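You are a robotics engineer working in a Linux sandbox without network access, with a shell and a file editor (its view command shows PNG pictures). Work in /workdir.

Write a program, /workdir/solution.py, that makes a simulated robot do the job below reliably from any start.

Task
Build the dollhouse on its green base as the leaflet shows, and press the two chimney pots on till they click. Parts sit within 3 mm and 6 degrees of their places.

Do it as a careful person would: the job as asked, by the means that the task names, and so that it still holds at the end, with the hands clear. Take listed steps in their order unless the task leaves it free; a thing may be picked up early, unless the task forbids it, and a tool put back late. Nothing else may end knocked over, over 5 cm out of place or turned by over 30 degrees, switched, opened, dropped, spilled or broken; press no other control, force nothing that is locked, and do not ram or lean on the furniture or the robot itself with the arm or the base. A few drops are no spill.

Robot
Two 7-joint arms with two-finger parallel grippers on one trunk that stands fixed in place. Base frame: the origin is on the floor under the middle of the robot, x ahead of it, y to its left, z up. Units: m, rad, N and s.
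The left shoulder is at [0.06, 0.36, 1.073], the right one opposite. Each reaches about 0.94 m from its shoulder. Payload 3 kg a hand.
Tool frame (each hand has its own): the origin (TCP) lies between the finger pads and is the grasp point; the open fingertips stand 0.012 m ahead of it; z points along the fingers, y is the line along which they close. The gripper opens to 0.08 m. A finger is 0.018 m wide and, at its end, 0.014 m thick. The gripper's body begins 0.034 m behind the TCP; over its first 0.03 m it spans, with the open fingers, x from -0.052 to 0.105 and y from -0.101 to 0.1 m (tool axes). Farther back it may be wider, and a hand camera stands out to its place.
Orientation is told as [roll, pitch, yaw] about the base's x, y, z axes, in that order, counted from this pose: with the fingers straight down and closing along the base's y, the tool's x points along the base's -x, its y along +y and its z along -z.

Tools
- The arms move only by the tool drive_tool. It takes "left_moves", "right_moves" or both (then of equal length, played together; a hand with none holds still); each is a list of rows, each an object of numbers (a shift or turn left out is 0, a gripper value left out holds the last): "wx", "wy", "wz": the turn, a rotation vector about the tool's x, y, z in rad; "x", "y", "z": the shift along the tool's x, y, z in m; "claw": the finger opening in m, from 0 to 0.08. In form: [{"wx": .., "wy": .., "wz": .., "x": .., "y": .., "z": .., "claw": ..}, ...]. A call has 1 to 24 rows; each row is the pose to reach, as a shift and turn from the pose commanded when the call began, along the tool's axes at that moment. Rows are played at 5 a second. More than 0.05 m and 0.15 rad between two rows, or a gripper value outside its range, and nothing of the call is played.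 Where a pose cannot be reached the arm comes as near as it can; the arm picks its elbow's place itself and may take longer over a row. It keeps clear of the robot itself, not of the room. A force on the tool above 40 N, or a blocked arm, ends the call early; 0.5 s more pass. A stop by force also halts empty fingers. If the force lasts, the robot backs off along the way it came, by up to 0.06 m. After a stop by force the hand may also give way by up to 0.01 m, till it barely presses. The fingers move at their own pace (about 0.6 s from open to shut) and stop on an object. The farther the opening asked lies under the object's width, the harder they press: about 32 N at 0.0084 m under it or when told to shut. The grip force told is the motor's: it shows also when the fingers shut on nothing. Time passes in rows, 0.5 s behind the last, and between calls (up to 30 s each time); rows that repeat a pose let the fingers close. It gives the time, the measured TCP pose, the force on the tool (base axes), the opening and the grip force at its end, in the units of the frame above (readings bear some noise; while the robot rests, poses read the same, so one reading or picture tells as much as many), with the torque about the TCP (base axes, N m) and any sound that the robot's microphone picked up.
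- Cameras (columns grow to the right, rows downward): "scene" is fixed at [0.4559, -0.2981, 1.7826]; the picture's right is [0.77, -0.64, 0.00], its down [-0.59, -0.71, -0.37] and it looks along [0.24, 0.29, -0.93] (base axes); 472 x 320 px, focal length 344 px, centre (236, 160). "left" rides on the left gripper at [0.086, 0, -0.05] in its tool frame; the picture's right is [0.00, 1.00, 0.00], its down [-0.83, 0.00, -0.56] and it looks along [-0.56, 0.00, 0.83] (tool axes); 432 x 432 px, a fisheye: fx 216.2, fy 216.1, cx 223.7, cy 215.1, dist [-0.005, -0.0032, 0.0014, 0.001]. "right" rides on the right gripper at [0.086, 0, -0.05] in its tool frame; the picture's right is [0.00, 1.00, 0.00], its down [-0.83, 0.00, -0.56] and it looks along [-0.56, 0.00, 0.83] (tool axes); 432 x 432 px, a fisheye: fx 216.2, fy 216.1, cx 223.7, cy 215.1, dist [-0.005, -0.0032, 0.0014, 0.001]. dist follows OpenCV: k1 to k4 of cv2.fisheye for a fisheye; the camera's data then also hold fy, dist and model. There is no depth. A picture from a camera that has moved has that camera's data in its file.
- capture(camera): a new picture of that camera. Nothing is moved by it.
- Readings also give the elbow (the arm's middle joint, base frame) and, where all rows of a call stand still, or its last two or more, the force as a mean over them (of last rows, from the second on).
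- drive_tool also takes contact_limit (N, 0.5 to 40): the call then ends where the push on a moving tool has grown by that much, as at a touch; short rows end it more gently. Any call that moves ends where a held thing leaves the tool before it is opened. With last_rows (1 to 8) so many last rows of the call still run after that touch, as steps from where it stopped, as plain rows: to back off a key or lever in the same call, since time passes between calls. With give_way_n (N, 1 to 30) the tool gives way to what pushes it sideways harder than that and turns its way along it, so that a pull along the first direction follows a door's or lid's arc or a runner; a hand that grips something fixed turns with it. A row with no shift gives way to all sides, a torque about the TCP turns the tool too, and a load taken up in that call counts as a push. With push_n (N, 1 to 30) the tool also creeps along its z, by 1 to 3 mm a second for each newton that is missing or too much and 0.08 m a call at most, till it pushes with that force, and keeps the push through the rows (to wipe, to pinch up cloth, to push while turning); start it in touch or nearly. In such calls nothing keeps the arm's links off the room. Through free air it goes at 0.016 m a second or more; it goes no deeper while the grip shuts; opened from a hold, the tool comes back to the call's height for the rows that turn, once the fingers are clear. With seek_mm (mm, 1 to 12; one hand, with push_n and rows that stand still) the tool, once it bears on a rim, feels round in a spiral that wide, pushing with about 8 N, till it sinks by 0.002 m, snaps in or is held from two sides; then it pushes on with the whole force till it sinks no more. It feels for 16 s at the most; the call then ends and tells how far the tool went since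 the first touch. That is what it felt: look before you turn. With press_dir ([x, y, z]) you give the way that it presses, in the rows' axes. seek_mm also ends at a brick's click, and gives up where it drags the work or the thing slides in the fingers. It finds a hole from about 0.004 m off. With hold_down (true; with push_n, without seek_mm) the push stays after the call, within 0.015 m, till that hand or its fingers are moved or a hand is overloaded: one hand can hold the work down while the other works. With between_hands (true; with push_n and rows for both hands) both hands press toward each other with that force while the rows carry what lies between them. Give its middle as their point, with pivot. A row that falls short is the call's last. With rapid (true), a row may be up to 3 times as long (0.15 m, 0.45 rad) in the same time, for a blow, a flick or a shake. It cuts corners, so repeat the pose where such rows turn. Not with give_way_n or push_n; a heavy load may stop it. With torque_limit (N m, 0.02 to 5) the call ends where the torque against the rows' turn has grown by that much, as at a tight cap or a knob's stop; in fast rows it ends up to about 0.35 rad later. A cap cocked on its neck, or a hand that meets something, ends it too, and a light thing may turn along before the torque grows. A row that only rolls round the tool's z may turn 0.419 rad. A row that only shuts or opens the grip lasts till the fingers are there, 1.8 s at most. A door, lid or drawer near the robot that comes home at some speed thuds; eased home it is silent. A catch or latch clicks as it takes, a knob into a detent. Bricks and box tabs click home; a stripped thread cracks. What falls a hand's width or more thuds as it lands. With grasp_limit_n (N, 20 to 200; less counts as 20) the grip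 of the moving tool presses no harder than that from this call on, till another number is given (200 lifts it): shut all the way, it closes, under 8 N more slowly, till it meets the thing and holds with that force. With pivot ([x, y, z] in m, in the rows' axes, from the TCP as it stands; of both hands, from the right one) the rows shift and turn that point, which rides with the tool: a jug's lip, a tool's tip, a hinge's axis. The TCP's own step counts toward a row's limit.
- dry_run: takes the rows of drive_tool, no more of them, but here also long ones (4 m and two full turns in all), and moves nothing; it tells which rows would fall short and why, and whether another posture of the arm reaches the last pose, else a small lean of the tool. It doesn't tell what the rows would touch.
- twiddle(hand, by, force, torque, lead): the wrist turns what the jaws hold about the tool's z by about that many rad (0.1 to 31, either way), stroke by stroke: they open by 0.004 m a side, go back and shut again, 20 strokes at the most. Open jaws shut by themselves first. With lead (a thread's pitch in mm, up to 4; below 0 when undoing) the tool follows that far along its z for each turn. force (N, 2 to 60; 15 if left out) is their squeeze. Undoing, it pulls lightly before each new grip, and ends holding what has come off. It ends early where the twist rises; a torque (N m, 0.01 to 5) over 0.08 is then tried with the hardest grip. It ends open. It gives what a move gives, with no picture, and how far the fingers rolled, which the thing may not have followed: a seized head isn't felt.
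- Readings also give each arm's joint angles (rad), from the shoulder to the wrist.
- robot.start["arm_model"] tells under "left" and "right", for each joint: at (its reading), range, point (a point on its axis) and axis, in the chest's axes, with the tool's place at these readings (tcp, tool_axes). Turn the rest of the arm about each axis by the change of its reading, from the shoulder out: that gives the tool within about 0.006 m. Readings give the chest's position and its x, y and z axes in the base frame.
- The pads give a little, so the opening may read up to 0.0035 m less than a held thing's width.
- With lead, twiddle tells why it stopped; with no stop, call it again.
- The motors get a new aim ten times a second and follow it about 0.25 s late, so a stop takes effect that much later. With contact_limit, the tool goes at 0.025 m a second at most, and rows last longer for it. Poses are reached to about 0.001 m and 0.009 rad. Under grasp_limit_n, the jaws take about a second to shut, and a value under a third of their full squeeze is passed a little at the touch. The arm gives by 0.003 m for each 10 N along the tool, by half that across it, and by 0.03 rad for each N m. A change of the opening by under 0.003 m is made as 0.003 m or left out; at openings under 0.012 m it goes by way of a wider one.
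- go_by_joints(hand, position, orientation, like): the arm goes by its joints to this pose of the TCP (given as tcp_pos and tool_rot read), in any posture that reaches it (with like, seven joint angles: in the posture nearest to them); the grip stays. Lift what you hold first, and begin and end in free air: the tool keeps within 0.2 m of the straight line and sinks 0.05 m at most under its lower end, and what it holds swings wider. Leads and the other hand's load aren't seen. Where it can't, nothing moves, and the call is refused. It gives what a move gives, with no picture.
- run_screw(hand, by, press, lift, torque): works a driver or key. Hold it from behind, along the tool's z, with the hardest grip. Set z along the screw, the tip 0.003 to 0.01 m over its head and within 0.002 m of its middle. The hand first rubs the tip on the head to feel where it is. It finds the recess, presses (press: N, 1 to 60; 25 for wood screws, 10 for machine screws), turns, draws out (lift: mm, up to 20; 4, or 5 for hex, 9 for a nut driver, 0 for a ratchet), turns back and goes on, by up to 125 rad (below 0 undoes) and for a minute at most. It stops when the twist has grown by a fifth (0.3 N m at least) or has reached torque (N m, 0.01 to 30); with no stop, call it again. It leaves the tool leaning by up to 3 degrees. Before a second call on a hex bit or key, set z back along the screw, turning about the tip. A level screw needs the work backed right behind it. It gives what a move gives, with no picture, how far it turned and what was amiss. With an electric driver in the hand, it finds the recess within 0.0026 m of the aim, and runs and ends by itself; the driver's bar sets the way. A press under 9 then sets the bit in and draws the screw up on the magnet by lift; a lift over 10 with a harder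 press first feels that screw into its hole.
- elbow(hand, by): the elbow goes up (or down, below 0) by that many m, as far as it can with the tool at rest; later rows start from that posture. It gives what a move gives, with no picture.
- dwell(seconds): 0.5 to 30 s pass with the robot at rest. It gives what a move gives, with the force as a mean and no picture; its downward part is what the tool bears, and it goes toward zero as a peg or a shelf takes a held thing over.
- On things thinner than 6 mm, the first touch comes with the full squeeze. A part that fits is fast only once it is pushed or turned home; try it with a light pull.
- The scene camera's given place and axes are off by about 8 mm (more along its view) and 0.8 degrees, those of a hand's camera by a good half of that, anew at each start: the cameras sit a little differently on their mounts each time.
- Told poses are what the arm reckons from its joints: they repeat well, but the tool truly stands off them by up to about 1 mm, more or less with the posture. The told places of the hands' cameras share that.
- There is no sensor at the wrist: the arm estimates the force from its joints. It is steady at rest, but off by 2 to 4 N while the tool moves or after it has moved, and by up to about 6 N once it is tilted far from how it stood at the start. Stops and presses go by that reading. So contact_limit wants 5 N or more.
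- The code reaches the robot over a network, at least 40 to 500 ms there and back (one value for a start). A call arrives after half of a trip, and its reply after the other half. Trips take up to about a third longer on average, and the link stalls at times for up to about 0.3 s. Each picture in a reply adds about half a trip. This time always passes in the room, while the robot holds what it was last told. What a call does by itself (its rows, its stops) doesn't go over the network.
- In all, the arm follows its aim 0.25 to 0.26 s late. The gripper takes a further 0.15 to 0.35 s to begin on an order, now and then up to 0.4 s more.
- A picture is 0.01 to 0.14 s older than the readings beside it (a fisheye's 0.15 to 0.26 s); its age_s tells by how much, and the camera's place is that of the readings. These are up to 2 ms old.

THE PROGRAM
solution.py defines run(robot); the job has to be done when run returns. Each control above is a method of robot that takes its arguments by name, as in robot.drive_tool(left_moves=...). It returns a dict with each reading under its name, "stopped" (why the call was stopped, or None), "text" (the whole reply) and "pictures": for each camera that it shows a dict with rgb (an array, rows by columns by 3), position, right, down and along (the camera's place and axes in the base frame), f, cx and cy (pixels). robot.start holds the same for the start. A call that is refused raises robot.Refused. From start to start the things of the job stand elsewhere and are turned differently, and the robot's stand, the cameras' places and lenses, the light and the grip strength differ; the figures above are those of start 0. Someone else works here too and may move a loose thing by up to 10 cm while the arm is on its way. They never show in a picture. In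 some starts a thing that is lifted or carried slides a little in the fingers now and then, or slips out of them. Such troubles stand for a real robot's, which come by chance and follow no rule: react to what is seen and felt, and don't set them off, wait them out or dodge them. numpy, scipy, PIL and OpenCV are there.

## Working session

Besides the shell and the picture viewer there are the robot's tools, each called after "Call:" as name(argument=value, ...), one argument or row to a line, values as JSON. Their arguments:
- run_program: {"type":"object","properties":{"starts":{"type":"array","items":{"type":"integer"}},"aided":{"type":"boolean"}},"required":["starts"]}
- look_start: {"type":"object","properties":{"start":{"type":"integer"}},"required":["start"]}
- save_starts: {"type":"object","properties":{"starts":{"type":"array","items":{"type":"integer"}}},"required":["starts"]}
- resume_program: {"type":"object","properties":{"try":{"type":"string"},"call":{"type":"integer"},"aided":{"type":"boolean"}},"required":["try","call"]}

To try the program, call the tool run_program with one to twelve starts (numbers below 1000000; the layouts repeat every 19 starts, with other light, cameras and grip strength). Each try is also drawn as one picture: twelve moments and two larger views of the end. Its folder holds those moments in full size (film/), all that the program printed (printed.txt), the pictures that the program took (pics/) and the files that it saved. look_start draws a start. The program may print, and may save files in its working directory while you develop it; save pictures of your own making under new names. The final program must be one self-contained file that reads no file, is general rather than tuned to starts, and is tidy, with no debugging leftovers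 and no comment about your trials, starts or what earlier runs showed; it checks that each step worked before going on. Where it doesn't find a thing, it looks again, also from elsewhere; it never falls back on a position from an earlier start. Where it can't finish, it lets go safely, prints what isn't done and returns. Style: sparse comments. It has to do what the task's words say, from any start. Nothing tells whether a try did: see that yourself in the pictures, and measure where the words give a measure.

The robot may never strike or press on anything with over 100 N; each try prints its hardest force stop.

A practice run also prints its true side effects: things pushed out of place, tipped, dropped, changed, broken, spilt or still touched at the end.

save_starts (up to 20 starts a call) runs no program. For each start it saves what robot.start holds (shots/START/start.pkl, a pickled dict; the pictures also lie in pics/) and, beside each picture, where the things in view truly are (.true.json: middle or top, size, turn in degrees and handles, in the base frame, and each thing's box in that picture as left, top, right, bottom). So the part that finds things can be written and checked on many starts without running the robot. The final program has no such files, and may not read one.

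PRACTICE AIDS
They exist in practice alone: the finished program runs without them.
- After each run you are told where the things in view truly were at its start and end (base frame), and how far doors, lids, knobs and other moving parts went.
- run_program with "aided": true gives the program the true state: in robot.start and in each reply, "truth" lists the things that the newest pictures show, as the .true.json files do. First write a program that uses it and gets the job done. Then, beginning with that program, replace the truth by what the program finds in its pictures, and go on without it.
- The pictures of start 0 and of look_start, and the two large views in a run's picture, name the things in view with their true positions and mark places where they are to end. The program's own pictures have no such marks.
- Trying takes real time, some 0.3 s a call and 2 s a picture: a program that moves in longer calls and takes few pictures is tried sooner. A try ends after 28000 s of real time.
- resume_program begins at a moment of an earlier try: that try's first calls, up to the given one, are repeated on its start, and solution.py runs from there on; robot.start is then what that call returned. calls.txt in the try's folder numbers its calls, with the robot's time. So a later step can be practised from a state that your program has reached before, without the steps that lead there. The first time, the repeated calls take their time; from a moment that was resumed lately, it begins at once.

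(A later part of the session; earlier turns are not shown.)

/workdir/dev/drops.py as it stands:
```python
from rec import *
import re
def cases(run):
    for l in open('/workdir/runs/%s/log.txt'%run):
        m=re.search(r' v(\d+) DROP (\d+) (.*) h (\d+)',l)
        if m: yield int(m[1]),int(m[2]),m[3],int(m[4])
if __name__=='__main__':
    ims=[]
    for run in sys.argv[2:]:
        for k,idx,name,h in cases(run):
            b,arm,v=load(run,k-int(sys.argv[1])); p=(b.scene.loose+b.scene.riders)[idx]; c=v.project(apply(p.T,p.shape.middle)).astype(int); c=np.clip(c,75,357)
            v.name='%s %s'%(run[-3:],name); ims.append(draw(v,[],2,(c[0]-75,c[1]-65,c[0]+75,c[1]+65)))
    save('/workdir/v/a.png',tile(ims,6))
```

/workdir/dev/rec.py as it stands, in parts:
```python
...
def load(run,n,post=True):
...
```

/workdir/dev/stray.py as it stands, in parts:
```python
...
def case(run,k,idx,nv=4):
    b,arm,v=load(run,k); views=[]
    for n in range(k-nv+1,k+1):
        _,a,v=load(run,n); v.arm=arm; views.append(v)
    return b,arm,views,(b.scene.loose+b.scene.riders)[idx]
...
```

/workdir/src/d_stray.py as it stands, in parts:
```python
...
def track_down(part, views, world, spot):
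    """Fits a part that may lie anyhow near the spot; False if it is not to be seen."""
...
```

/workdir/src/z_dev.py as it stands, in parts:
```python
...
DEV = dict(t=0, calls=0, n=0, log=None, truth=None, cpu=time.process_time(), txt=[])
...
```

```bash
cd /workdir && sed -n 291,560p src/g_task.py; cat src/z_dev.py; cat build.py
```

```text
        def onward(giver, grasp):
            return plan_handover(part, giver, grasp.pose, grasp.opening, self.other(giver), ends[self.other(giver)]).cost

        best = (plan.cost - 20, arm, plan)
        for slack in (0, 0.3, 0.55):
            for a in self.arms if best[0] > 35 + 30 * slack else ():
                pinch = plan_pinch(a, part, self.scene.world, slack, lambda grasp: min(onward(a, grasp), 25))
                best = min(best, (pinch.cost, a, pinch), key=lambda option: option[0])
        _, arm, pinch = best
        if pinch is NO_PLAN:
            raise Trouble(f'no grasp on the {part.name} is in reach')
        if not self.pick(arm, part, pinch):
            return None
        return arm if pinch is plan else self.turn_upright(arm, ends, onward)

    def turn_upright(self, arm, ends, onward):
        """Passes the load from hand to hand till one has it as it is to be set; gives that arm."""
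        part = arm.load
        for _ in range(10):
            taker = self.other(arm)
            hands = part, arm, inv(part.T) @ arm.T, arm.grasp.opening, taker
            plan = last = plan_handover(*hands, ends[taker])
            if last.cost > 40:
                plan = min(last, plan_handover(*hands, pinches(part.shape, 30, (0, 7)), lambda grasp: onward(taker, grasp)),
                           key=lambda p: p.cost)
            if plan is NO_PLAN:
                break
            if self.hand_over(arm, taker, plan):
                if plan is last:
                    return taker
                arm = taker
        return self.start_over(arm)

    def pick(self, arm, part, plan):
        self.park(self.other(arm))
        root, pose = root_of(part), part.T @ plan.hold
        note('==', part.name, arm.side, 'lean %.0f cost %.1f' % (np.degrees(np.arccos(-pose[2, 2])), plan.cost), *(['w%.0f' % (plan.grasp.width / MM), 'skew', twist_between(plan.grasp.pose, plan.hold)[3:].round(1)] * part.stray))  # DEV
        self.travel(arm, shifted(pose, np.clip(self.clear_height(arm, pose) - pose[2, 3], 0.05, 0.11) * UP), plan.grasp.opening)
        if not self.observe(arm, root, least=0.3 if part.stray else 0.42):
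            self.search(root, middle_of(root))
            part.failed_holds += [plan.hold] * part.stray
            return False
        if not near_pose(pose, part.T @ plan.hold, 0.02, 0.5):
            return False
        pose = part.T @ plan.hold
        arm.move(shifted(pose, (arm.T[2, 3] - pose[2, 3] - 0.01) * UP), rest=0)
        arm.creep(pose)
        there = self.observe(arm, root, least=0.25) or part.stray
        if not near_pose(pose, part.T @ plan.hold, 0.02, 0.5):
            arm.rise(0.06, speed=0.05)
            return False
        if there and near_pose(arm.T, pose, 4 * MM, 0.05) and self.grip(arm, part, plan):
            part.rest = part.T
            if arm.rise(0.025, speed=0.03, rest=0):
                return True
            arm.creep(pose)
            arm.let_go()
            part.hand_to(None)
            part.stray = True
        note('  MISS', bool(there), fmt(twist_between(pose, arm.T)))  # DEV
        part.failed_holds += [plan.hold] * part.stray
        arm.set_fingers(plan.grasp.opening)
        arm.rise(0.06, speed=0.05)
        lost = part if there or part.stray else root
        self.search(lost, middle_of(lost))
        return False

    def grip(self, arm, part, plan):
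        """Shuts the fingers; if they feel the part's width, the part rides with the hand from then on."""
        arm.set_fingers(0)
        note('  grip %.1f' % (arm.width / MM), fmt(twist_between(arm.T, part.T @ plan.hold)))  # DEV
        if not -3.5 * MM < arm.width - plan.grasp.width < 2 * MM:
            return False
        arm.hold.local = between_pads(inv(arm.T) @ part.T @ plan.hold)
        part.carrier, part.local, part.failed_holds = arm.hold, inv(plan.grasp.pose), []
        arm.load, arm.grasp, arm.grip_width = part, plan.grasp, arm.width
        return True

    def hand_over(self, giver, taker, plan):
        """The taker gets the giver's load; False if the giver still has it."""
        part, held = giver.load, inv(giver.load.T) @ giver.T
        note('  HANDOVER to', taker.side, 'cost %.1f' % plan.cost, plan.hold[:3, 3].round(3), plan.hold[:3, 2].round(2))  # DEV

        def way_in(arm, pose):
            return shifted(pose, (0, 0.25 * arm.sign, 0.04)), backed(pose, 0.11), backed(pose, 0.06)

        def seen_as_planned(arm):
            before = part.T
            self.observe(arm, part, NEW_HOLD, 0.3)
            return near_pose(before, part.T, 0.04, 0.8)

        self.travel(giver, frame(MEETING, hand_axes(giver.split(giver.T)[3])))
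        for cost, T in meetings(giver, held, taker, plan.hold)[:10]:
            if cost < np.inf and giver.can_follow(T @ held) and giver.move(T @ held, rest=2):
                if not seen_as_planned(giver):
                    return False
                if taker.can_follow(*way_in(taker, part.T @ plan.hold), part.T @ plan.hold):
                    break
        else:
            part.failed_holds.append(plan.hold)
            return False
        near = taker.move(*way_in(taker, part.T @ plan.hold), claw=plan.grasp.opening, speed=0.15, rest=2)
        taken = False
        if near and seen_as_planned(taker):
            taker.creep(backed(part.T @ plan.hold, 0.04), part.T @ plan.hold)
            if seen_as_planned(taker):
                taken = near_pose(taker.T, part.T @ plan.hold, 5 * MM, 0.12) and self.grip(taker, part, plan)
                part.failed_holds += [plan.hold] * (not taken)
        if taken:
            giver.let_go()
        else:
            taker.set_fingers(plan.grasp.opening)
        leaver = giver if taken else taker
        leaver.move(*way_in(leaver, leaver.T)[::-1], speed=0.1)
        self.park(leaver)
        return taken

    # ---- placing

    def hand_pose(self, arm, seat, offset=(0, 0, 0)):
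        """The hand's pose that puts its load at the seat, with an offset in the house's axes."""
        return self.base.T @ frame(offset) @ seat @ inv(arm.hold.local @ arm.load.local)

    def offsets(self, part, seat):
        """Where the part's lower corners are, counted from their seated places in the house's axes."""
        low, high = part.shape.low, part.shape.high
        corners = [(x, y, low[2]) for x in (low[0], high[0]) for y in (low[1], high[1])]
        return apply(inv(self.base.T) @ part.T, corners) - apply(seat, corners)

    def place(self, step, arm):
        """Sets the load in its seat and lets go; False if it has not stayed there."""
        part = arm.load
        seat = inv(self.base.T) @ facing(arm, part.shape, self.base.T @ step.seat)
        if not (self.bring(step, arm, seat) and self.insert(step, arm, seat)):
            self.start_over(arm)
            return False
        if part.shape is STAIRS:
            self.slide_base(arm)
        arm.let_go()
        part.carrier, part.local, part.stray = self.base, seat, False
        arm.rise(0.05, speed=0.05, rest=2)
        if not self.sits(step, arm, part, seat):
            part.hand_to(None)
            part.stray = True
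            return not step.entry
        part.seated = step.entry > 0
        part.local = seat if part.seated else flat(*part.local[:2, 3], seat[2, 3], yaw_of(part.local))
        return True

    def bring(self, step, arm, seat):
        """Brings the load to just above its seat, after a look at both from higher up."""
        shape = arm.load.shape
        aside = np.array([0, -3 * MM * (shape in (SIDE_WALL, INNER_WALL)), 0])
        for _ in range(4):
            goal = self.hand_pose(arm, seat)
            above = max(self.clear_height(arm, goal) - goal[2, 3], step.entry + 0.025)
            vantage = 0.07 * (UP - np.r_[unit(arm.grasp.pose[:2, 0]), 0]) if shape in (FLOOR, ROOF) else above * UP
            self.travel(arm, self.hand_pose(arm, seat, vantage))
            if not self.observe(arm, self.base, NEW_HOLD):
                self.search(self.base, middle_of(self.base))
                self.park(self.other(arm))
                continue
            arm.move(self.hand_pose(arm, seat, aside + (above - 0.008) * UP), speed=0.1)
            if arm.creep(self.hand_pose(arm, seat, aside + (step.entry + 9 * MM) * UP)):
                return True
            note('  TOUCH on the way down')  # DEV
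        return False

    def insert(self, step, arm, seat):
        part = arm.load
        for k, probe in enumerate(PROBES):
            probe = np.r_[probe, 0]
            self.align(arm, seat, probe + (step.entry + 3 * MM) * UP, NEW_HOLD if k else KNOWN_HOLD)
            arm.clicked = False
            arm.move(self.hand_pose(arm, seat, probe + (step.early - 1 * MM) * UP), speed=0.01, contact_limit=8)
            height = self.offsets(part, seat)[:, 2].mean() - step.early
            note('  height %.1f' % (height / MM), arm.force)  # DEV
            if part.shape is POT:
                if height < 7 * MM and self.press(arm, 32):
                    return True
            elif height < 5 * MM:
                if height > 2.2 * MM:
                    self.press(arm, 14)
                return True
            arm.move(self.hand_pose(arm, seat, probe + (step.entry + 6 * MM) * UP), speed=0.03)
        return False

    def align(self, arm, seat, offset, hold):
        for _ in range(4):
            goal = self.hand_pose(arm, seat, offset)
            arm.move(shifted(goal, 6 * MM * UP), goal, speed=0.03, rest=2)
            self.observe(arm, self.base, hold)
            note('  off', fmt(twist_between(self.base.T @ seat, arm.load.T)))  # DEV
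            if norm((self.offsets(arm.load, seat) - offset)[:, :2], axis=1).max() < 0.7 * MM:
                return
            hold = KNOWN_HOLD

    def press(self, arm, force):
        """Pushes straight down, harder step by step, and eases off again; True at a click."""
        depth = 0
        while not arm.clicked and arm.force[2] < force and depth < 0.03:
            arm.rise(-3 * MM, speed=0.01)
            depth += 3 * MM
            note('  press', arm.clicked, arm.force)  # DEV
        if depth > 3 * MM:
            arm.rise(depth - 3 * MM, speed=0.03)
        return arm.clicked

    def slide_base(self, arm):
        """Draws the base by the staircase to where both arms can work on all of the house."""
        hold = inv(self.base.T) @ arm.T
        path = plan_site(self.left, self.right, self.base, [b for b in self.scene.world if b is not arm.load])
        arm.move(*[T @ hold for T in path[2:-1:2] + path[-2:]], speed=0.03)
        note('  slide', len(path), fmt(twist_between(self.base.T, path[-1])), arm.force)  # DEV
        self.base.T = arm.T @ inv(hold)

    def sits(self, step, arm, part, seat):
        """Looks whether a part that was let go is in its seat, and taps it home if it stands proud."""
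        world, middle = self.scene.world, frame(part.shape.middle)

        def is_home():
            return near_pose(part.local @ middle, seat @ middle, 2.7 * MM, 0.08)

        view = self.observe(arm, self.base)
        seeds = [self.base.T @ frame(up * UP) @ seat for up in (0, 4 * MM)]
        share = best_fit([view], Free(part, SEATED), seeds, world, (4, 2, 1)) if view else 0
        note('  check %.2f' % share, fmt(twist_between(seat, part.local)))  # DEV
        if share > 0.5 and is_home():
            return True
        for _ in range(3):
            part.local = seat
            views = self.look_around(middle_of(part), AROUND[0])
            fit(views, [Free(self.base, SETTLED, levelled(self.base))], world, seen=self.scene.marks(self.base))
            share, _ = support(fit(views, [Free(part, SEATED)], world))
            if not (share > 0.6 and is_home() or track_down(part, views, world, middle_of(part)[:2])):
                raise Trouble(f'the {part.name} is not to be seen in its place')
            off = twist_between(seat @ middle, part.local @ middle)
            note('  RECHECK %.2f' % share, fmt(off))  # DEV
            if is_home() or norm(off[:2]) > 4 * MM or norm(off[3:]) > 0.2 or not step.entry:
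                return is_home()
            pose = part.T @ arm.grasp.pose
            self.park(self.other(arm))
            self.travel(arm, shifted(pose, 0.05 * UP), 0)
            arm.move(shifted(pose, -off[2] * UP), speed=0.02, contact_limit=15)
            arm.rise(0.04, speed=0.05)
        return False


def run(robot):
    builder = Builder(robot)
    if TEST: return TEST(builder)  # DEV
    try:
        builder.build()
        print('The dollhouse is built and both pots have clicked.')
    except (Trouble, Dropped, robot.Refused) as trouble:
        note('END', repr(trouble))  # DEV
        builder.give_up()
        print(f'Stopped: {trouble}. Not done:', ', '.join(step.parts[0].name for step in builder.steps))
import os, pickle, time
DEV = dict(t=0, calls=0, n=0, log=None, truth=None, cpu=time.process_time(), txt=[])
def fmt(tw): return '[%.1f %.1f %.1f|%.0f %.0f %.0f]' % tuple(np.array(tw) * 1e3)
def note(*a):
    if DEV['log'] is None: DEV['log'] = open('log.txt' if DEV.get('live') else os.devnull, 'w')
    print('%5.0f c%d v%d' % (DEV['t'], DEV['calls'], DEV['n'] - 1), *a, file=DEV['log'], flush=True)
    if not DEV.get('live') and not DEV.get('quiet'): print(*a)
def trace(arm, reply):
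    DEV['live'] = True
    if reply is not arm.robot.start: DEV['calls'] += 1
    DEV['t'] = reply.get('t', DEV['t'])
    if reply.get('pictures'): DEV['pic'] = reply['pictures'].get(arm.side); DEV['truth'] = reply.get('truth')
    if reply.get('stopped'): note('  STOP', str(reply['stopped']).replace('the force on the tool changed by as much as was asked','touch').split('; the commanded')[0][:150], arm.force)
    if not reply.get('pictures'):
        for l in arm.text.split('\n'):
            if 'out of reach' in l: note('  SHORT', l.replace('out of reach, approached as far as the arm can', '')[:170])
        if abs(arm.joints[4]) > 1.6 and abs(arm.joints[4] - DEV.get('j5', 0)) > 0.2: note('  JOINTS', arm.side, arm.joints); DEV['j5'] = arm.joints[4]
    for line in arm.text.split('\n'):
        if reply is not arm.robot.start and not line.startswith(('t:', 'left', 'right', 'chest', 'stopped', 'camera')) and line.strip() and not reply.get('pictures'): note('  TEXT', line[:160])
def _state(b):
    S = b.scene; al = S.loose + S.riders
    return dict(bodies=[(x.local.copy(), x.carrier.carrier.side if x.carrier in (b.left.hold, b.right.hold) else al.index(x.carrier) if x.carrier else None) for x in al],
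                world=[al.index(x) for x in S.world if x in al], seated=[x.seated for x in al], stray=[x.stray for x in al], steps=len(b.steps), calls=DEV['calls'],
                arms={a.side: (a.mount_error.copy(), a.tint.copy(), a.T.copy(), a.width, a.hold.local.copy()) for a in (b.left, b.right)})
def _restore(b, st):
    S = b.scene; al = S.loose + S.riders
    for x, (local, c) in zip(al, st['bodies']):
        x.local, x.carrier = local.copy(), None if c is None else getattr(b, c).hold if isinstance(c, str) else al[c]
    for k, x in enumerate(al): x.seated = st['seated'][k] if 'seated' in st else x.carrier is b.base
    for k, x in enumerate(al): x.stray = st['stray'][k] if 'stray' in st else False
    S.world = [al[k] for k in st['world']]; b.steps = b.steps[len(b.steps) - st['steps']:]
    for a in (b.left, b.right): a.mount_error, a.tint = st['arms'][a.side][:2]; a.hold.local = st['arms'][a.side][4]
def record(label, view, b):
    if not DEV.get('live'): return
    os.makedirs('rec', exist_ok=True)
    if label.startswith('post'):
        pickle.dump(_state(b), open('rec/%03d.post' % (DEV['n'] - 1), 'wb')); return
    pickle.dump(dict(label=label, pic=DEV['pic'], side=view.arm.side, state=_state(b), truth=DEV['truth']), open('rec/%03d.pk' % DEV['n'], 'wb')); DEV['n'] += 1
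def checkpoint(b, part=None, spot=None):
    st = _state(b); name = 'step%02d' % (18 - len(b.steps))
    if part: st['lost'] = ((b.scene.loose + b.scene.riders).index(part), spot); name = 'drop%03d' % DEV['calls']
    else: note('#### step', 18 - len(b.steps), 'cpu %.0f' % (time.process_time() - DEV['cpu']))
    pickle.dump(st, open('rec/%s.st' % name, 'wb'))
def resume(b):
    os.makedirs('rec', exist_ok=True)
    if RESUME and b.left.robot.start.get('t', 0) > 1:
        st = pickle.loads(RESUME); _restore(b, st); DEV['calls'] = st['calls']
        b.right.easy_joints = [0.276, -0.171, 0.098, 2.344, 0.021, 0.969, 0.36]; b.left.easy_joints = [0.162, 0.031, 0.094, 2.269, -0.005, 0.841, 0.258]
        if 'lost' in st: part = (b.scene.loose + b.scene.riders)[st['lost'][0]]; part.rest = part.T; b.search(part, st['lost'][1])
        return True
RESUME = TEST = None
import glob,sys,re
final='final' in sys.argv
out=''
for f in sorted(glob.glob('/workdir/src/*.py')):
    if final and 'z_dev' in f: continue
    out+=''.join(l for l in open(f) if not(final and l.rstrip().endswith('# DEV')))
for a in sys.argv[1:]:
    if a.endswith('.py'): out+=open(a).read()
    if a.endswith('.st'): out+='RESUME = %r\n'%open(a,'rb').read()
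open('/workdir/solution.py','w').write(out); compile(out,'s','exec'); print(len(out.splitlines()),'lines')
```

```bash
cd /workdir && cat dev/inject.py dev/story.sh dev/odd.sh dev/plan_t.py dev/rec.py; nproc; free -g
```

```text
class Proxy:
    def __init__(s, b, prob):
        s.real, s.b, s.prob, s.due, s.clock = b.robot, b, prob, {}, {}
        s.rng = np.random.default_rng(int(abs(b.robot.start['pictures']['left']['f']) * 1e4) % 100000 + SEED) if b.robot.start.get('pictures', {}).get('left') else np.random.default_rng(SEED)
    def __getattr__(s, k): return getattr(s.real, k)
    def drive_tool(s, **kw):
        arm = s.b.left if 'left_moves' in kw else s.b.right; key = arm.side + '_moves'; rows = kw[key]; part = arm.load
        if part is not None and part not in s.due:
            s.due[part] = s.rng.uniform(1.0, 4.8) if s.rng.random() < s.prob.get(part.name, s.prob['*']) else np.inf
        if part is not None and s.due[part] < np.inf:
            k = int(s.due[part] / 0.2)
            if k < len(rows) and not kw.get('contact_limit'):
                s.due[part] = np.inf; k = max(k, 0)
                rows = rows[:k] + [dict(r, claw=min(arm.width + 0.006, 0.08)) for r in (rows[k:k + 2] + rows[-1:])[:2]]
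                s.real.drive_tool(**{key: rows}); DEV['calls'] += 1
                reply = dict(s.real.drive_tool(**{key: [{'claw': 0.0}] * 3})); reply['stopped'] = 'INJECTED: the held thing left the tool'
                return reply
            s.due[part] -= 0.2 * len(rows) + 0.6
        return s.real.drive_tool(**kw)
def TEST(b):
    b.robot = b.left.robot = b.right.robot = Proxy(b, PROB)
    try:
        b.build(); print('done')
    except (Trouble, Dropped, b.robot.Refused) as trouble:
        note('END', repr(trouble)); b.give_up(); print('Stopped:', trouble, len(b.steps))
SEED, PROB = 0, {'*': 0.3, 'staircase': 0.4, 'roof': 0.4}
#!/bin/bash
# one line per drop: what happened till the next step
for d in /workdir/runs/$1*; do echo -n "== ${d##*start}"; awk '
/DROP/{ on=1; s=$0; sub(/.*DROP [0-9]+ /,"",s); sub(/ rest.*/,"",s); gsub(/ +/," ",s); printf "\n %s %s DROP %s", $2,$3,s; next}
/####/{ if(on) printf " OK"; on=0; next}
/END/{ s=$0; sub(/.*END /,"",s); printf " END %s",substr(s,10,28); on=0; next}
!on{next}
/track/{ s=$0; sub(/.*track [a-z ]+/,"",s); gsub(/ +/," ",s); if($3!=lv) printf " | %s T%s",$3,s; next}
/==/{ s=$0; sub(/.*== /,"",s); n=split(s,a," "); sub(/.*lean /,"L",s); sub(/ cost /,"c",s); gsub(/ +/," ",s); sub(/skew \[ ?-?0\. +-?0\. +-?[03]\.1? ?\]/,"",s); printf " P%s",s; next}
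/HANDOVER/{printf " H"; next} /MISS/{printf " MISS"; next} /TURNED/{printf " TURN"; next} /LAY/{printf " LAY"; next} /RECHECK/{printf " RECHECK"; next} /UNWIND/{printf " UNW"; next} /STOP/{printf " s"; next} /SLID/{printf " SLID"}
' $d/log.txt; echo; done
#!/bin/bash
for d in /workdir/runs/$1*; do echo "== $(basename $d) steps $(grep -c '####' $d/log.txt)"; grep -E "SLID|STOP|END|DROP|found|TEXT|SHORT|UNWIND|MISS|TOUCH|RECHECK|track|HANDOVER|dry|JOINTS" $d/log.txt | grep -v "heard: snap" | sed -E 's/ see [a-z ]+ [0-9.]+\/[0-9]+ \[[^]]*\]//; s/stopped in //; s/^ *[0-9]+ //; s/  +/ /g; s/ \(1 is at the shoulder\)//' | cut -c1-${2:-170} | head -${3:-12}; done
from stray import *
class Stop(Exception): pass
def dry(b,step,part):
    t=time.time(); out=[]; d=lambda p:'%.1f w%.0f %s'%(p.cost,p.grasp.width*1e3,(p.hold[:3,3]*1e3).round())
    def take(arm,plan):
        arm.T=part.T@plan.grasp.pose; arm.load=part; arm.grasp=plan.grasp
    def pick(arm,p,plan):
        out.append('%s %s skew %.1f'%(arm.side,d(plan),norm(twist_between(plan.grasp.pose,plan.hold)[3:]))); take(arm,plan); return True
    def ho(g,tk,plan):
        out.append(d(plan)); g.load=None; tk.T=part.T@plan.hold; tk.load=part; tk.grasp=plan.grasp; return True
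    b.pick,b.hand_over=pick,ho
    try: b.fetch(step)
    except Trouble as e: out.append('FAIL '+str(e))
    for a in b.arms: a.load=None
    return ' > '.join(out)+' %.0fs'%(time.time()-t)
def prepare(b,part):
    k=next(k for k,s in enumerate(b.steps) if part in s.parts); S=b.scene
    if k: b.base.T=plan_site(b.left,b.right,b.base,[x for x in S.world if x is not part])[-1]
    for s in b.steps[:k]:
        p=[x for x in s.parts if not x.seated and x is not part][0]; p.carrier,p.local,p.seated=b.base,s.seat,True
        if p not in S.world: S.world.append(p)
    b.steps=b.steps[k:]; return b.steps[0]
if __name__=='__main__':
    for a in sys.argv[1:]:
        run,_,which=a.partition(':')
        if which.startswith('v'):
            _,_,idx=which.partition(','); b,arm,views,part=case(run,int(which[1:].split(',')[0]),int(idx)); W=[x for x in b.scene.world if x is not part]
            ok=track_down(part,views,W,middle_of(part)[:2]); part.stray=True
            print(run[-3:],part.name,ok,part.T[2,:3].round(2),dry(b,b.steps[0],part),flush=True); continue
        for j,(k,idx,name,h) in enumerate(cases(run)):
            if which and str(j) not in which: continue
            b,arm,views,part=case(run,k,idx); W=[x for x in b.scene.world if x is not part]
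            ok=track_down(part,views,W,middle_of(part)[:2]); b.scene.world=W+[part]; part.stray=True
            print(run[-3:],j,name,ok,part.T[2,:3].round(2),dry(b,prepare(b,part),part),flush=True)
from lib import *
class FR:
    def __init__(s): s.start={k+'_'+n:v for k in('left','right') for n,v in dict(tcp_pos=[0,0,0],tool_rot=[0,0,0],contact_force=[0,0,0],width=0,**{'joint angles':[0]*7}).items()}
trace=lambda *a:None
import lib; lib.trace=trace
def load(run,n,post=True):
    run=run if '/' in run else '/workdir/runs/'+run
    d=pickle.load(open('%s/rec/%03d.pk'%(run,n),'rb')); st=d['state']; f='%s/rec/%03d.post'%(run,n)
    if post and os.path.exists(f): st=pickle.load(open(f,'rb'))
    b=Builder(FR()); lib._restore(b,st)
    for a in (b.left,b.right):
        a.T,a.width=st['arms'][a.side][2:4]; a.load=next((x for x in b.scene.world if x.carrier is a.hold),None)
    arm=getattr(b,d['side']); v=View(d['pic'],arm,arm.body()); v.name='%d %s'%(n,d['label']); v.truth=d['truth']
    return b,arm,v
def edges_of(b,v,bodies=None):
    E=[e for e in (Edges(v,x,b.scene.world) for x in bodies or b.scene.world if x.shape.solids[0].colour!='brown') if len(e.local)]
    for e in E: e.scan(4)
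    return E
if __name__=='__main__':
    run=sys.argv[1]; ims=[]; s=2; crop=(0,0,432,380); raw=False
    for a in sys.argv[2:]:
        if a[0]=='s': s=int(a[1:])
        elif a[0]=='c': crop=eval(a[1:])
        elif a=='raw': raw=not raw
        else:
            b,arm,v=load(run,int(a)); ims.append(draw(v,[] if raw else edges_of(b,v),s,crop))
    save('/workdir/v/a.png',tile(ims,min(len(ims),max(1,1800//ims[0].shape[1]))))
2
               total        used        free      shared  buff/cache   available
Mem:               3           0           3           0           0           3
Swap:              0           0           0
```

```bash
cd /workdir && cat dev/stray.py dev/lib.py; dev/story.sh 025_start6; ls runs/025_start608 runs/025_start608/rec; tail -20 runs/025_start608/log.txt; tail -8 runs/025_start608/calls.txt
```

```text
from drops import *
import lib
lib.DEV['quiet']=True
def case(run,k,idx,nv=4):
    b,arm,v=load(run,k); views=[]
    for n in range(k-nv+1,k+1):
        _,a,v=load(run,n); v.arm=arm; views.append(v)
    return b,arm,views,(b.scene.loose+b.scene.riders)[idx]
def overlay(b,part,views,W,s=2):
    ims=[]
    for v in views:
        e=Edges(v,part,W); E=[e]*bool(len(e.local))
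        for e in E: e.scan(4)
        c=np.clip(v.project(apply(part.T,part.shape.middle)).astype(int),70,362); ims.append(draw(v,E,s,(c[0]-70,c[1]-60,c[0]+70,c[1]+60)))
    return ims
if __name__=='__main__':
    ims=[]
    for a in sys.argv[1:]:
        run,_,which=a.partition(':')
        for j,(k,idx,name,h) in enumerate(cases(run)):
            if which and str(j) not in which: continue
            b,arm,views,part=case(run,k,idx); home=part.T; t=time.time()
            W=[x for x in b.scene.world if x is not part]
            sh=track_down(part,views,W,apply(part.T,part.shape.middle)[:2]); W=W+[part]
            print(run[-3:],j,name,'%.2f'%sh,'mid',apply(part.T,part.shape.middle).round(3).tolist(),'up',part.T[2,:3].round(2),'moved %.0f'%(misfit(part,home)*1e3),'%.0fs'%(time.time()-t),flush=True)
            for v in views: v.name='%s %d %.2f'%(run[-3:],j,sh)
            ims+=overlay(b,part,views[1::2],W)
    save('/workdir/v/a.png',tile(ims,6))
import pickle,glob,os,sys,time
_src=''.join(open(f).read() for f in sorted(glob.glob('/workdir/src/*.py')))
exec(compile(_src,'src','exec'))
np.set_printoptions(precision=2,suppress=True,linewidth=170)
class FA:
    def __init__(s): s.mount_error=np.zeros(6); s.tint=np.zeros(3)
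FINGERS=lambda w: Shape([Solid('other',[(x,s*(w/2+y),z) for x in(-11,11) for y,z in((-1,14),(16,14),(27,-25),(27,-36),(-1,-36))]) for s in(-1,1)])
def loadv(f,arm):
    d=pickle.load(open(f,'rb')); v=View(d['pic'],arm); v.name=os.path.basename(f)[:-4]; v.truth=d.get('truth')
    v.hand=Body('hand',FINGERS(d.get('w',0.08)*1e3),v.told@inv(MOUNT)); return v
def save(p,im): cv2.imwrite(p,np.ascontiguousarray(im[:,:,::-1]))
def tile(ims,cols):
    h=max(i.shape[0] for i in ims); w=max(i.shape[1] for i in ims)
    M=np.zeros((h*((len(ims)+cols-1)//cols),w*cols,3),np.uint8)
    for k,i in enumerate(ims): M[k//cols*h:k//cols*h+i.shape[0],k%cols*w:k%cols*w+i.shape[1]]=i
    return M
def draw(v,edges,s=2,crop=None,found=False):
    im=cv2.resize(v.rgb.astype(np.uint8),None,fx=s,fy=s,interpolation=cv2.INTER_CUBIC)
    for e in edges:
        if e.view is not v: continue
        px,gap,b=e.match(0.8)
        for p,g,bb,a in zip(px,gap,b,e.across):
            q=((p+0.5)*s-0.5)*16
            cv2.circle(im,tuple(int(x) for x in q.round()),12,(0,255,255) if bb>0.5 else (255,0,255),-1,cv2.LINE_AA,4)
    if crop is not None: im=im[max(0,crop[1])*s:crop[3]*s,max(0,crop[0])*s:crop[2]*s]
    im=im.copy(); cv2.putText(im,getattr(v,'name',''),(3,14),0,0.5,(255,255,0)); return im
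def around(v,body,pad=12):
    p=v.project(apply(body.T,body.shape.corners)); return [int(x) for x in np.r_[p.min(0)-pad,p.max(0)+pad]]
def ortho(v,o,ex,ey,w,h,res=0.0002,grid=0.01):
    a,b=np.meshgrid((np.arange(int(round(w/res)))+.5)*res,(np.arange(int(round(h/res)))+.5)*res)
    uv=v.project(np.array(o)+a[...,None]*np.array(ex)+b[...,None]*np.array(ey)).astype(np.float32)
    im=cv2.remap(v.rgb.astype(np.uint8),uv,None,cv2.INTER_CUBIC)
    if grid:
        n=int(round(grid/res))
        for dx in (-1,0):
            for dy in (-1,0): im[n+dx::n,n+dy::n]=(0,255,255)
    return im
def from_truth(truth):
    out=[]
    for t in truth:
        n=t['name']; x,y,z=t['centre']; yaw=np.radians(t['yaw']); foot=t['foot_top_z'][0]
        sh={'house base':BASE,'house floor':FLOOR,'door wall':DOOR_WALL,'window wall':WINDOW_WALL,'side wall':SIDE_WALL,'inner wall':INNER_WALL,'toy door':DOOR,'toy window':WINDOW,'staircase':globals().get('STAIRS')}[n]
        if sh is None: continue
        if n in('side wall','inner wall'): yaw-=np.pi/2
        out.append(Body(n,sh,flat(x,y,foot-sh.low[2],yaw)))
    return out
def planes_report(E,shape,free_bodies):
    """LSQ for plane offsets (tied when coplanar), per-body pose and a brightness bias"""
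    key=lambda n,p:(tuple(np.round(n,2)+0.0),round(float(n@p)*1e3,1))
    idx={};rows=[];rhs=[];W=[]
    bs=[b for b in free_bodies if b.shape is shape]
    for e in E:
        if e.body.shape is not shape: continue
        px,gap,bel=e.match(1.2); T=e.body.T
        pull=np.column_stack([((e.view.project(e.points+1e-5*a)-px)*e.across).sum(1) for a in np.eye(3)])/1e-5@T[:3,:3]*1e-3
        con=np.tanh((sample(e.view.rgb,px-2*e.across).sum(1)-sample(e.view.rgb,px+2*e.across).sum(1))/150)
        for i,k in enumerate(e.index):
            r={'bias':con[i]}; p=shape.points[k]
            if shape.is_hole[k]:
                c=np.round((p+shape.face_b[k]*(0.005 if shape is POT else 0.0031))*1e3)
                r[('hx',c[0],c[1])]=pull[i,0]; r[('hy',c[0],c[1])]=pull[i,1]; r['hr']=-pull[i]@shape.face_b[k]; r[key(UP,p)]=pull[i,2]
            else:
                M=inv(np.array([shape.face_a[k],shape.face_b[k],shape.tangents[k]]))
                rnd=len(shape.solids[shape.owner[k]].planes)>12
                for j,n in enumerate((shape.face_a[k],shape.face_b[k])):
                    kk=key(n,p) if not rnd or abs(n[2])>.99 else ('round',int(shape.owner[k]),round(n[2],1)+0.)
                    r[kk]=r.get(kk,0)+pull[i]@M[:,j]
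            b=bs.index(e.body)
            r[('p',b,0)]=pull[i,0]; r[('p',b,1)]=pull[i,1]; r[('p',b,2)]=np.cross(p,pull[i])[2]*10
            rows.append({idx.setdefault(a,len(idx)):x for a,x in r.items()}); rhs.append(gap[i]); W.append(bel[i]*e.weight[i])
    A=np.zeros((len(rows),len(idx)))
    for i,r in enumerate(rows): A[i,list(r)]=list(r.values())
    W=np.array(W); H=A.T@(A*W[:,None])+np.diag([0.01 if k[0]=='p' else 0.5 for k in idx]); x=np.linalg.solve(H,A.T@(W*np.array(rhs))); n=(A!=0).T@W
    out=[]
    for k,i in sorted(idx.items(),key=str):
        if k[0]=='p' or n[i]<8: continue
        if isinstance(k[0],tuple):
            a=int(np.argmax(np.abs(k[0])))
            if abs(k[0][a])>.99: out.append('%s%s %.1f>%.1f'%('+-'[int(k[0][a]<0)],'xyz'[a],k[1]*k[0][a],(k[1]+x[i])*k[0][a]))
            else: out.append('%s %.1f%+.1f'%([float(q) for q in k[0]],k[1],x[i]))
        else: out.append('%s %+.2f'%(k if isinstance(k,str) else ' '.join(str(q) for q in k),x[i]))
    return '; '.join(out)
== 600
 c41 v15 DROP staircase hand [ 0.839 -0.45 0.857] | v19 T0.72 [ 0.934 -0.507 0.733] up [-1. -0.01 0. ] PL45c19.4 w63  s s MISS | v25 T0.76 [ 0.934 -0.507 0.732] up [-1. 0.01 -0. ] PL33c51.7 w63 skew [-0.4 0. -0.4] s s MISS | v31 T0.77 [ 0.934 -0.507 0.733] up [-1. 0.01 -0. ] PL45c67.1 w63 skew [-0.2 0. 0.2] s s MISS | v37 T0.77 [ 0.934 -0.506 0.733] up [-1. 0.01 -0. ] PL30c88.2 w63 skew [-0. 0. -0.6] s MISS | v43 T0.79 [ 0.948 -0.518 0.733] up [-1. 0.02 -0.01] END no grasp on the staircase is
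== 601
 c41 v15 DROP staircase hand [ 0.856 -0.434 0.857] | v19 T0.81 [ 0.86 -0.433 0.764] up [-0. 0. 1.] PL30c1.5 w26  OK
 c80 v26 DROP door wall hand [0.821 0.284 0.874] | v30 T0.77 [0.819 0.284 0.768] up [-0. -0. 1.] PL25c2.9 w59  OK
 c118 v38 DROP door hand [0.841 0.069 0.907] | v42 T0.48 [ 0.93 -0.086 0.743] up [ 0.97 -0.24 -0.09] | v46 T0.48 [ 0.939 -0.103 0.72 ] up [-0.89 0.31 -0.34] END the door is not to be found'
== 602
 c41 v15 DROP staircase hand [ 0.86 -0.43 0.875] | v19 T0.79 [ 0.879 -0.403 0.746] up [-0.95 -0.28 -0.12] PL22c20.6 w63 skew [-0.3 0. 0. ] MISS | v25 T0.79 [ 0.88 -0.372 0.74 ] up [-0.97 -0.22 -0.01] PL17c37.9 w39 skew [0.3 0. 0. ] H H UNW OK
 c131 v39 DROP window hand [0.805 0.184 0.868] | v43 T0.69 [0.738 0.205 0.741] up [ 0.01 0. -1. ] PL15c0.4 w44 skew [ 0.8 -0. -3. ] TURN PL15c3.2 w15  H TURN H TURN H PL20c1.0
 c197 v59 DROP door wall hand [0.863 0.29 0.818] s | v63 T0.77 [0.861 0.29 0.767] up [-0. -0. 1.] PL20c1.0 w59  s
 c217 v65 DROP door wall hand [0.85 0.19 0.906] | v69 T0.77 [0.868 0.204 0.739] up [ 0.02 -1. -0.02] PL29c33.1 w59  H H OK
 c376 v112 DROP floor hand [0.734 0.068 0.889] | v116 T0.77 [0.616 0.085 0.742] up [0.04 0.01 1. ] PL2c0.0 w36  OK
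 c418 v124 DROP window wall hand [0.914 0.293 0.894] | v128 T0.84 [0.864 0.301 0.737] up [-0. 1. -0.02] PL1c38.6 w59  H H OK
 c505 v148 DROP window hand [0.802 0.238 0.921] | v152 T0.78 [0.969 0.318 0.726] up [0.02 1. 0.03] END no grasp on the window is in
== 603
 c41 v15 DROP staircase hand [ 0.855 -0.437 0.858] | v19 T0.78 [ 0.859 -0.441 0.765] up [-0. 0. 1.] PL25c1.6 w26  OK
 c80 v26 DROP window hand [0.813 0.168 0.854] | v30 T0.79 [0.762 0.193 0.736] up [-0.3 -0.95 -0.08] PL5c11.6 w44  H SLID TURN H H UNW PL25c1.6 s
 c156 v45 DROP door wall hand [ 0.822 -0. 0.9 ] | v49 T0.72 [0.804 0.028 0.743] up [ 0. 1. -0.] END no grasp on the door wall is
== 604
 c41 v15 DROP staircase hand [ 0.883 -0.42 0.884] | v19 T0.76 [ 0.863 -0.421 0.764] up [0. 0.01 1. ] PL20c0.5 w26  OK
 c87 v29 DROP window hand [0.795 0.202 0.854] | v33 T0.77 [0.796 0.215 0.753] up [-0.89 0.01 0.46] PL31c0.4 w44  TURN PL31c4.3 w44  s MISS | v40 T0.79 [0.797 0.229 0.746] up [-0.01 -0.02 1. ] PL31c7.7 w15  TURN PL30c32.1 w15  H s
 c126 v43 DROP window hand [0.795 0.21 0.892] | v47 T0.81 [0.834 0.215 0.741] up [0.03 1. 0.04] PL28c16.7 w44  H TURN H H UNW TURN H H PL15c0.4 PL15c0.6 s
 c237 v72 DROP door wall hand [0.806 0.044 0.906] | v76 T0.71 [0.796 0.034 0.78 ] up [0. 0.1 0.99] PL21c0.4 w59  OK
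 c348 v106 DROP inner wall hand [0.69 0.225 0.911] | v110 T0.77 [0.632 0.269 0.736] up [-0.97 -0.23 0.07] PL44c34.8 w70  H H UNW OK
 c417 v123 DROP floor hand [0.702 0.062 0.869] | v127 T0.82 [0.7 0.069 0.78 ] up [0.12 0.85 0.51] PL32c16.1 w9  H OK
 c473 v140 DROP window wall hand [0.92 0.318 0.894] | v144 T0.79 [0.919 0.319 0.768] up [-0. -0. 1.] PL35c2.5 w59  OK
 c529 v157 DROP window hand [0.803 0.279 0.906] | v161 T0.80 [0.803 0.296 0.746] up [0.01 0.01 1. ] PL17c5.0 w44  OK
 c660 v198 DROP side wall hand [0.68 0.363 0.82 ] | v202 T0.61 [0.64 0.363 0.769] up [0.33 0. 0.95] PL2c35.7 w8 skew [ 0.3 -0. 0. ] MISS | v208 T0.58 [0.64 0.362 0.77 ] up [-0.33 0.01 0.94] PL2c36.8 w8 skew [ 0.3 -0. 0. ] MISS | v214 T0.58 [0.64 0.362 0.769] up [-0.32 0. 0.95] | v218 T0.55 [0.64 0.361 0.77 ] up [-0.32 0. 0.95] END the side wall is not to be f
== 605
 c41 v15 DROP staircase hand [ 0.899 -0.462 0.884] | v19 T0.73 [ 0.88 -0.464 0.763] up [0.01 0.01 1. ] PL35c1.7 w26  OK
 c80 v26 DROP door wall hand [0.838 0.29 0.88 ] | v30 T0.80 [0.833 0.325 0.738] up [-0. -1. -0.03] PL29c35.1 w59  H H OK
 c145 v45 DROP door hand [0.863 0.076 0.911] | v49 T0.53 [ 0.932 -0.005 0.729] up [-0.92 -0.15 -0.35] | v53 T0.41 [0.955 0.012 0.755] up [-0.37 0.28 -0.89] END the door is not to be found'
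== 606
 c41 v15 DROP staircase hand [ 0.86 -0.43 0.883] | v19 T0.71 [ 0.885 -0.436 0.775] up [-0. -0.91 0.42] PL10c26.2 w26  H H UNW OK
 c116 v34 DROP door wall hand [0.843 0.301 0.892] | v38 T0.78 [0.841 0.3 0.768] up [-0. 0. 1.] PL25c1.8 w59  OK
 c155 v46 DROP door hand [0.839 0.089 0.909] | v50 T0.53 [ 0.916 -0.047 0.727] up [-0.92 -0.17 -0.34] | v54 T0.49 [ 0.916 -0.046 0.728] up [ 0.93 0.17 -0.33] END the door is not to be found'
== 607
 c41 v15 DROP staircase hand [ 0.854 -0.457 0.882] | v19 T0.76 [ 0.836 -0.46 0.764] up [-0. 0.01 1. ] PL30c1.1 w26  OK
 c79 v26 DROP window hand [0.823 0.171 0.854] | v30 T0.76 [0.789 0.165 0.736] up [ 0.48 -0.88 0.01] PL14c28.5 w44  s TURN PL39c12.5 w44  s s MISS | v38 T0.81 [0.784 0.163 0.734] up [-0.39 0.92 0.01] PL6c39.1 w44 skew [ 0.3 -0. -0. ] H H PL25c3.4 s
 c164 v51 DROP door wall hand [0.837 0.012 0.907] | v55 T0.74 [0.827 0.015 0.779] up [-0. 0.18 0.98] PL18c27.4 w8  H H OK
 c319 v96 DROP floor hand [0.729 0.037 0.87 ] | v100 T0.81 [0.673 0.038 0.742] up [-0. 0.01 1. ] PL10c2.1 w58  OK
 c365 v110 DROP window wall hand [0.906 0.301 0.893] | v114 T0.82 [0.859 0.283 0.737] up [ 0. -1. -0.03] PL2c34.9 w59  H H OK
 c448 v132 DROP window hand [0.806 0.221 0.923] | v136 T0.65 [0.681 0.174 0.742] up [-0. 0.01 -1. ] PL42c9.0 w44  TURN PL15c7.2 w15  H OK
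 c503 v148 DROP side wall hand [0.707 0.06 0.961] | v152 T0.83 [0.663 0.133 0.724] up [-1. 0.02 -0.06] END no grasp on the side wall is
== 608
 c41 v15 DROP staircase hand [ 0.889 -0.456 0.858]
== 609
 c41 v15 DROP staircase hand [ 0.906 -0.463 0.883] | v19 T0.77 [ 0.889 -0.451 0.763] up [-0. 0.01 1. ] PL35c1.7 w26  s
 c61 v22 DROP staircase hand [ 0.834 -0.038 0.875] | v26 T0.67 [ 0.876 -0.036 0.768] up [-0. -1. -0.01] PL45c8.7 w26  H RECHECK OK
 c125 v42 DROP door wall hand [0.828 0.273 0.878] | v46 T0.76 [0.826 0.273 0.768] up [-0. 0. 1.] PL20c0.5 w59  OK
 c163 v54 DROP door hand [0.81 0.051 0.908] | v58 T0.45 [ 0.923 -0.109 0.732] up [ 0.95 -0.32 -0.02] | v62 T0.40 [ 0.919 -0.026 0.739] up [-0.99 -0.1 -0.03] END the door is not to be found'
== 610
 c41 v15 DROP staircase hand [ 0.868 -0.451 0.884] | v19 T0.76 [ 0.89 -0.464 0.765] up [-0. -1. -0.01] PL30c5.4 w26  H OK
 c92 v30 DROP door wall hand [0.836 0.302 0.875] | v34 T0.79 [0.834 0.302 0.768] up [ 0. -0. 1.] PL15c0.4 w59  OK
 c133 v43 DROP door hand [0.806 0.061 0.908] | v47 T0.54 [ 0.929 -0.068 0.724] up [ 0.91 -0.28 0.3 ] | v51 T0.52 [ 0.932 -0.072 0.723] up [ 0.89 0.4 -0.21] END the door is not to be found'
== 611
 c41 v15 DROP staircase hand [ 0.856 -0.438 0.883] | v19 T0.77 [ 0.836 -0.437 0.764] up [-0. 0. 1.] PL15c0.4 w26  OK
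 c82 v27 DROP window hand [0.781 0.187 0.868] | v31 T0.81 [0.792 0.187 0.743] up [ 0.36 -0.93 0.01] PL21c30.6 w44  H UNW H PL15c0.5 s
 c148 v44 DROP door wall hand [0.798 0.009 0.906] | v48 T0.75 [ 0.83 -0.005 0.737] up [ 0.02 -0.95 -0.31] PL27c45.9 w30 skew [ 0.3 0. -0. ] H H s OK
 c314 v91 DROP floor hand [0.697 0.047 0.87 ] | v95 T0.82 [0.696 0.079 0.787] up [0.02 0.92 0.39] PL28c6.4 w9  H SLID OK
 c365 v105 DROP window wall hand [0.897 0.289 0.893] | v109 T0.80 [0.931 0.3 0.734] up [-0. -0.97 -0.26] END no grasp on the window wall 
runs/025_start608:
calls.txt
film
film.png
log.txt
pics
printed.txt
rec
solution.py

runs/025_start608/rec:
000.pk
001.pk
002.pk
003.pk
004.pk
005.pk
006.pk
007.pk
008.pk
009.pk
010.pk
011.pk
012.pk
013.pk
014.pk
014.post
015.pk
015.post
016.pk
017.pk
018.pk
019.pk
drop042.st
step00.st
   67 c32 v13 find base [(0.59, 0.69), (0.72, 0.69), (0.59, 0.5), (0.72, 0.5)]
   67 c32 v13 find floor [(0.72, 0.63), (0.73, 0.61), (0.43, 0.52), (0.45, 0.51)]
   67 c32 v13 find floor [(0.72, 0.63), (0.43, 0.52)]
   67 c32 v13 find base [(0.67, 0.74), (0.83, 0.74), (0.67, 0.51), (0.83, 0.51)]
   67 c32 v13 find floor [(0.84, 0.75), (0.85, 0.73), (0.52, 0.62), (0.55, 0.6)]
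   67 c32 v13 find floor [(0.84, 0.75), (0.52, 0.62)]
   67 c32 v13 find roof [(0.8, 0.63), (0.8, 0.63)]
   67 c32 v13 find long rack [(0.78, 0.52), (0.41, 0.35)]
   67 c32 v13 find short rack [(0.79, 0.5), (0.79, 0.5), (0.58, 0.35), (0.58, 0.35)]
   67 c32 v13 find stair holder [(0.71, 0.49), (0.4, 0.38), (0.39, 0.38), (0.57, 0.35)]
   67 c32 v13 find chimney pot [(0.81, 0.51), (0.77, 0.48)]
   67 c32 v13 find chimney pot [(0.77, 0.48)]
   67 c32 v13 #### step 0 cpu 37
   67 c32 v13 == staircase right lean 25 cost 1.6
  100 c34 v14 see stair holder 0.75/54 [-0.4 -0.1 0.1|-0 0 -2]
  105 c37 v15 see stair holder 0.79/59 [-0.0 -0.3 -0.1|1 -0 -14]
  107 c38 v15   grip 25.9 [-0.5 -0.6 0.9|2 3 10]
  111 c41 v15   STOP INJECTED: the held thing left the tool [ 0.8 -1.7  0.7]
  111 c41 v15 DROP 9 staircase hand [ 0.889 -0.456  0.858] rest [ 0.893 -0.456  0.765]
44 116.1 s capture
45 118.8 s drive_tool
46 118.9 s capture
47 124.5 s drive_tool
48 127.5 s drive_tool
49 127.6 s capture
50 132.6 s drive_tool
51 132.7 s capture
```

```bash
cd /workdir/dev && cat drops.py; cat > t608.py <<'E'
from stray import *
import resource
b,arm,views,part=case('025_start608',19,9)
lib.DEV['quiet']=False
t=time.time()
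print(track_down(part,views,b.scene.world,np.array([0.889,-0.456])),time.time()-t,resource.getrusage(0).ru_maxrss/1e3)
E
python t608.py 2>&1 | tail -20; cat ../runs/025_start608/printed.txt
```

```text
from rec import *
import re
def cases(run):
    for l in open('/workdir/runs/%s/log.txt'%run):
        m=re.search(r' v(\d+) DROP (\d+) (.*) h (\d+)',l)
        if m: yield int(m[1]),int(m[2]),m[3],int(m[4])
if __name__=='__main__':
    ims=[]
    for run in sys.argv[2:]:
        for k,idx,name,h in cases(run):
            b,arm,v=load(run,k-int(sys.argv[1])); p=(b.scene.loose+b.scene.riders)[idx]; c=v.project(apply(p.T,p.shape.middle)).astype(int); c=np.clip(c,75,357)
            v.name='%s %s'%(run[-3:],name); ims.append(draw(v,[],2,(c[0]-75,c[1]-65,c[0]+75,c[1]+65)))
    save('/workdir/v/a.png',tile(ims,6))
   guess 0.70 [ 0.89 -0.39  0.74] [ 1.  0. -0.]
   guess 0.65 [ 0.89 -0.4   0.74] [ 0.3  0.4 -0.9]
   guess 0.65 [ 0.89 -0.39  0.75] [-0.9 -0.5 -0. ]
   guess 0.64 [ 0.91 -0.39  0.75] [ 0.3 -1.   0. ]
  track staircase 0.76 [ 0.89 -0.39  0.73] up [ 1.   -0.01 -0.01]
True 5.8097569942474365 417.416
```

```bash
cd /workdir && for d in runs/019* runs/020* runs/022* runs/023* runs/024*; do grep -H -E "DROP|left the tool" $d/log.txt 2>/dev/null | cut -c6-170 | head -3; done; ls shots | head -30; python - <<'E'
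import json,glob
for s in (0,1,2,3,7):
    f=glob.glob(f'/workdir/shots/{s}/pics/*scene*.true.json')[0]
    t=json.load(open(f)); t=t if isinstance(t,list) else t.get('things',t)
    if s==0: print([x['name'] for x in t])
    print(s,[(x['name'],x.get('centre'),x.get('size'),x.get('yaw')) for x in t if not any(k in x['name'] for k in ('wall','window','door','floor','stair','pot','roof','base'))])
E
```

```text
019_start207/log.txt:  370 c182 v57   STOP stopped in row 4 (right hand): the held thing left the tool [ 1.  -0.2  0.8]
019_start207/log.txt:  370 c182 v57 DROP floor hand [0.608 0.028 0.865] picked at [0.609 0.028 0.749]
020_start300/log.txt:  118 c46 v19 DROP 9 staircase h 10 home [ 0.864 -0.422  0.763]
020_start300/log.txt:  150 c63 v25 DROP 7 chimney pot h 5 home [ 0.794 -0.435  0.732]
020_start300/log.txt:  254 c136 v43 DROP 12 door h 11 home [0.804 0.407 0.755]
020_start301/log.txt:  126 c46 v19 DROP 9 staircase h 10 home [ 0.88  -0.466  0.764]
020_start301/log.txt:  170 c65 v25 DROP 7 chimney pot h 5 home [ 0.724 -0.447  0.732]
020_start301/log.txt:  292 c138 v43 DROP 12 door h 11 home [0.782 0.401 0.755]
020_start302/log.txt:  120 c46 v19 DROP 9 staircase h 10 home [ 0.841 -0.422  0.764]
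020_start302/log.txt:  161 c65 v25 DROP 7 chimney pot h 5 home [ 0.755 -0.447  0.732]
020_start302/log.txt:  270 c137 v43 DROP 12 door h 11 home [0.777 0.402 0.756]
020_start303/log.txt:  114 c46 v19 DROP 9 staircase h 10 home [ 0.835 -0.461  0.765]
020_start303/log.txt:  150 c63 v25 DROP 1 floor h 5 home [ 0.834 -0.265  0.743]
020_start303/log.txt:  182 c81 v31 DROP 12 door h 11 home [0.765 0.365 0.755]
020_start304/log.txt:  110 c46 v19 DROP 9 staircase h 10 home [ 0.894 -0.454  0.764]
020_start304/log.txt:  139 c63 v25 DROP 7 chimney pot h 5 home [ 0.819 -0.484  0.732]
020_start304/log.txt:  171 c80 v31 DROP 1 floor h 11 home [ 0.817 -0.264  0.742]
020_start305/log.txt:  106 c46 v19 DROP 9 staircase h 10 home [ 0.89  -0.45   0.764]
020_start305/log.txt:  184 c87 v29 DROP 7 chimney pot h 5 home [ 0.802 -0.467  0.732]
020_start305/log.txt:  272 c160 v47 DROP 12 door h 11 home [0.754 0.37  0.756]
022_start403/log.txt:  587 c261 v82   STOP stopped in row 4 (left hand): the held thing left the tool [-1.8  1.1  1.9]
022_start403/log.txt:  587 c261 v82 DROP 18 side wall hand [0.622 0.318 0.931] rest [0.638 0.318 0.769]
022_start411/log.txt:  180 c66 v24   STOP stopped in row 10 (left hand): the held thing left the tool [-1.  -0.6 -0.3]
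022_start411/log.txt:  180 c66 v24 DROP 10 door wall hand [0.834 0.083 0.91 ] rest [0.819 0.284 0.768]
024_start501/log.txt:  518 c239 v74   STOP stopped in row 4 (left hand): the held thing left the tool [ 0.7  1.9 -1. ]
024_start501/log.txt:  518 c239 v74 DROP 14 window hand [0.787 0.258 0.897] rest [0.787 0.258 0.745]
024_start502/log.txt:  496 c214 v68   STOP stopped in row 13 (left hand): the held thing left the tool [0.1 2.2 1. ]
024_start502/log.txt:  496 c214 v68 DROP 15 window hand [0.819 0.126 0.968] rest [0.775 0.345 0.745]
024_start503/log.txt:  118 c40 v15   STOP stopped in row 4 (right hand): the held thing left the tool [-0.7  0.   1.5]
024_start503/log.txt:  118 c40 v15 DROP 9 staircase hand [ 0.873 -0.431  0.865] rest [ 0.883 -0.455  0.763]
024_start504/log.txt:  744 c388 v120   STOP stopped in row 9 (right hand): the held thing left the tool [ 0.7  0.  -0.2]
024_start504/log.txt:  744 c388 v120 DROP 8 chimney pot hand [ 0.693 -0.41   0.845] rest [ 0.684 -0.46   0.732]
0
1
10
11
12
13
14
15
16
17
18
2
3
4
5
6
7
8
9
['house base', 'staircase', 'door wall', 'toy door', 'toy window', 'side wall', 'inner wall', 'side wall', 'house floor', 'window wall', 'toy window', 'toy window', 'side wall', 'inner wall', 'side wall', 'house floor']
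0 []
1 []
2 []
3 []
7 []
```

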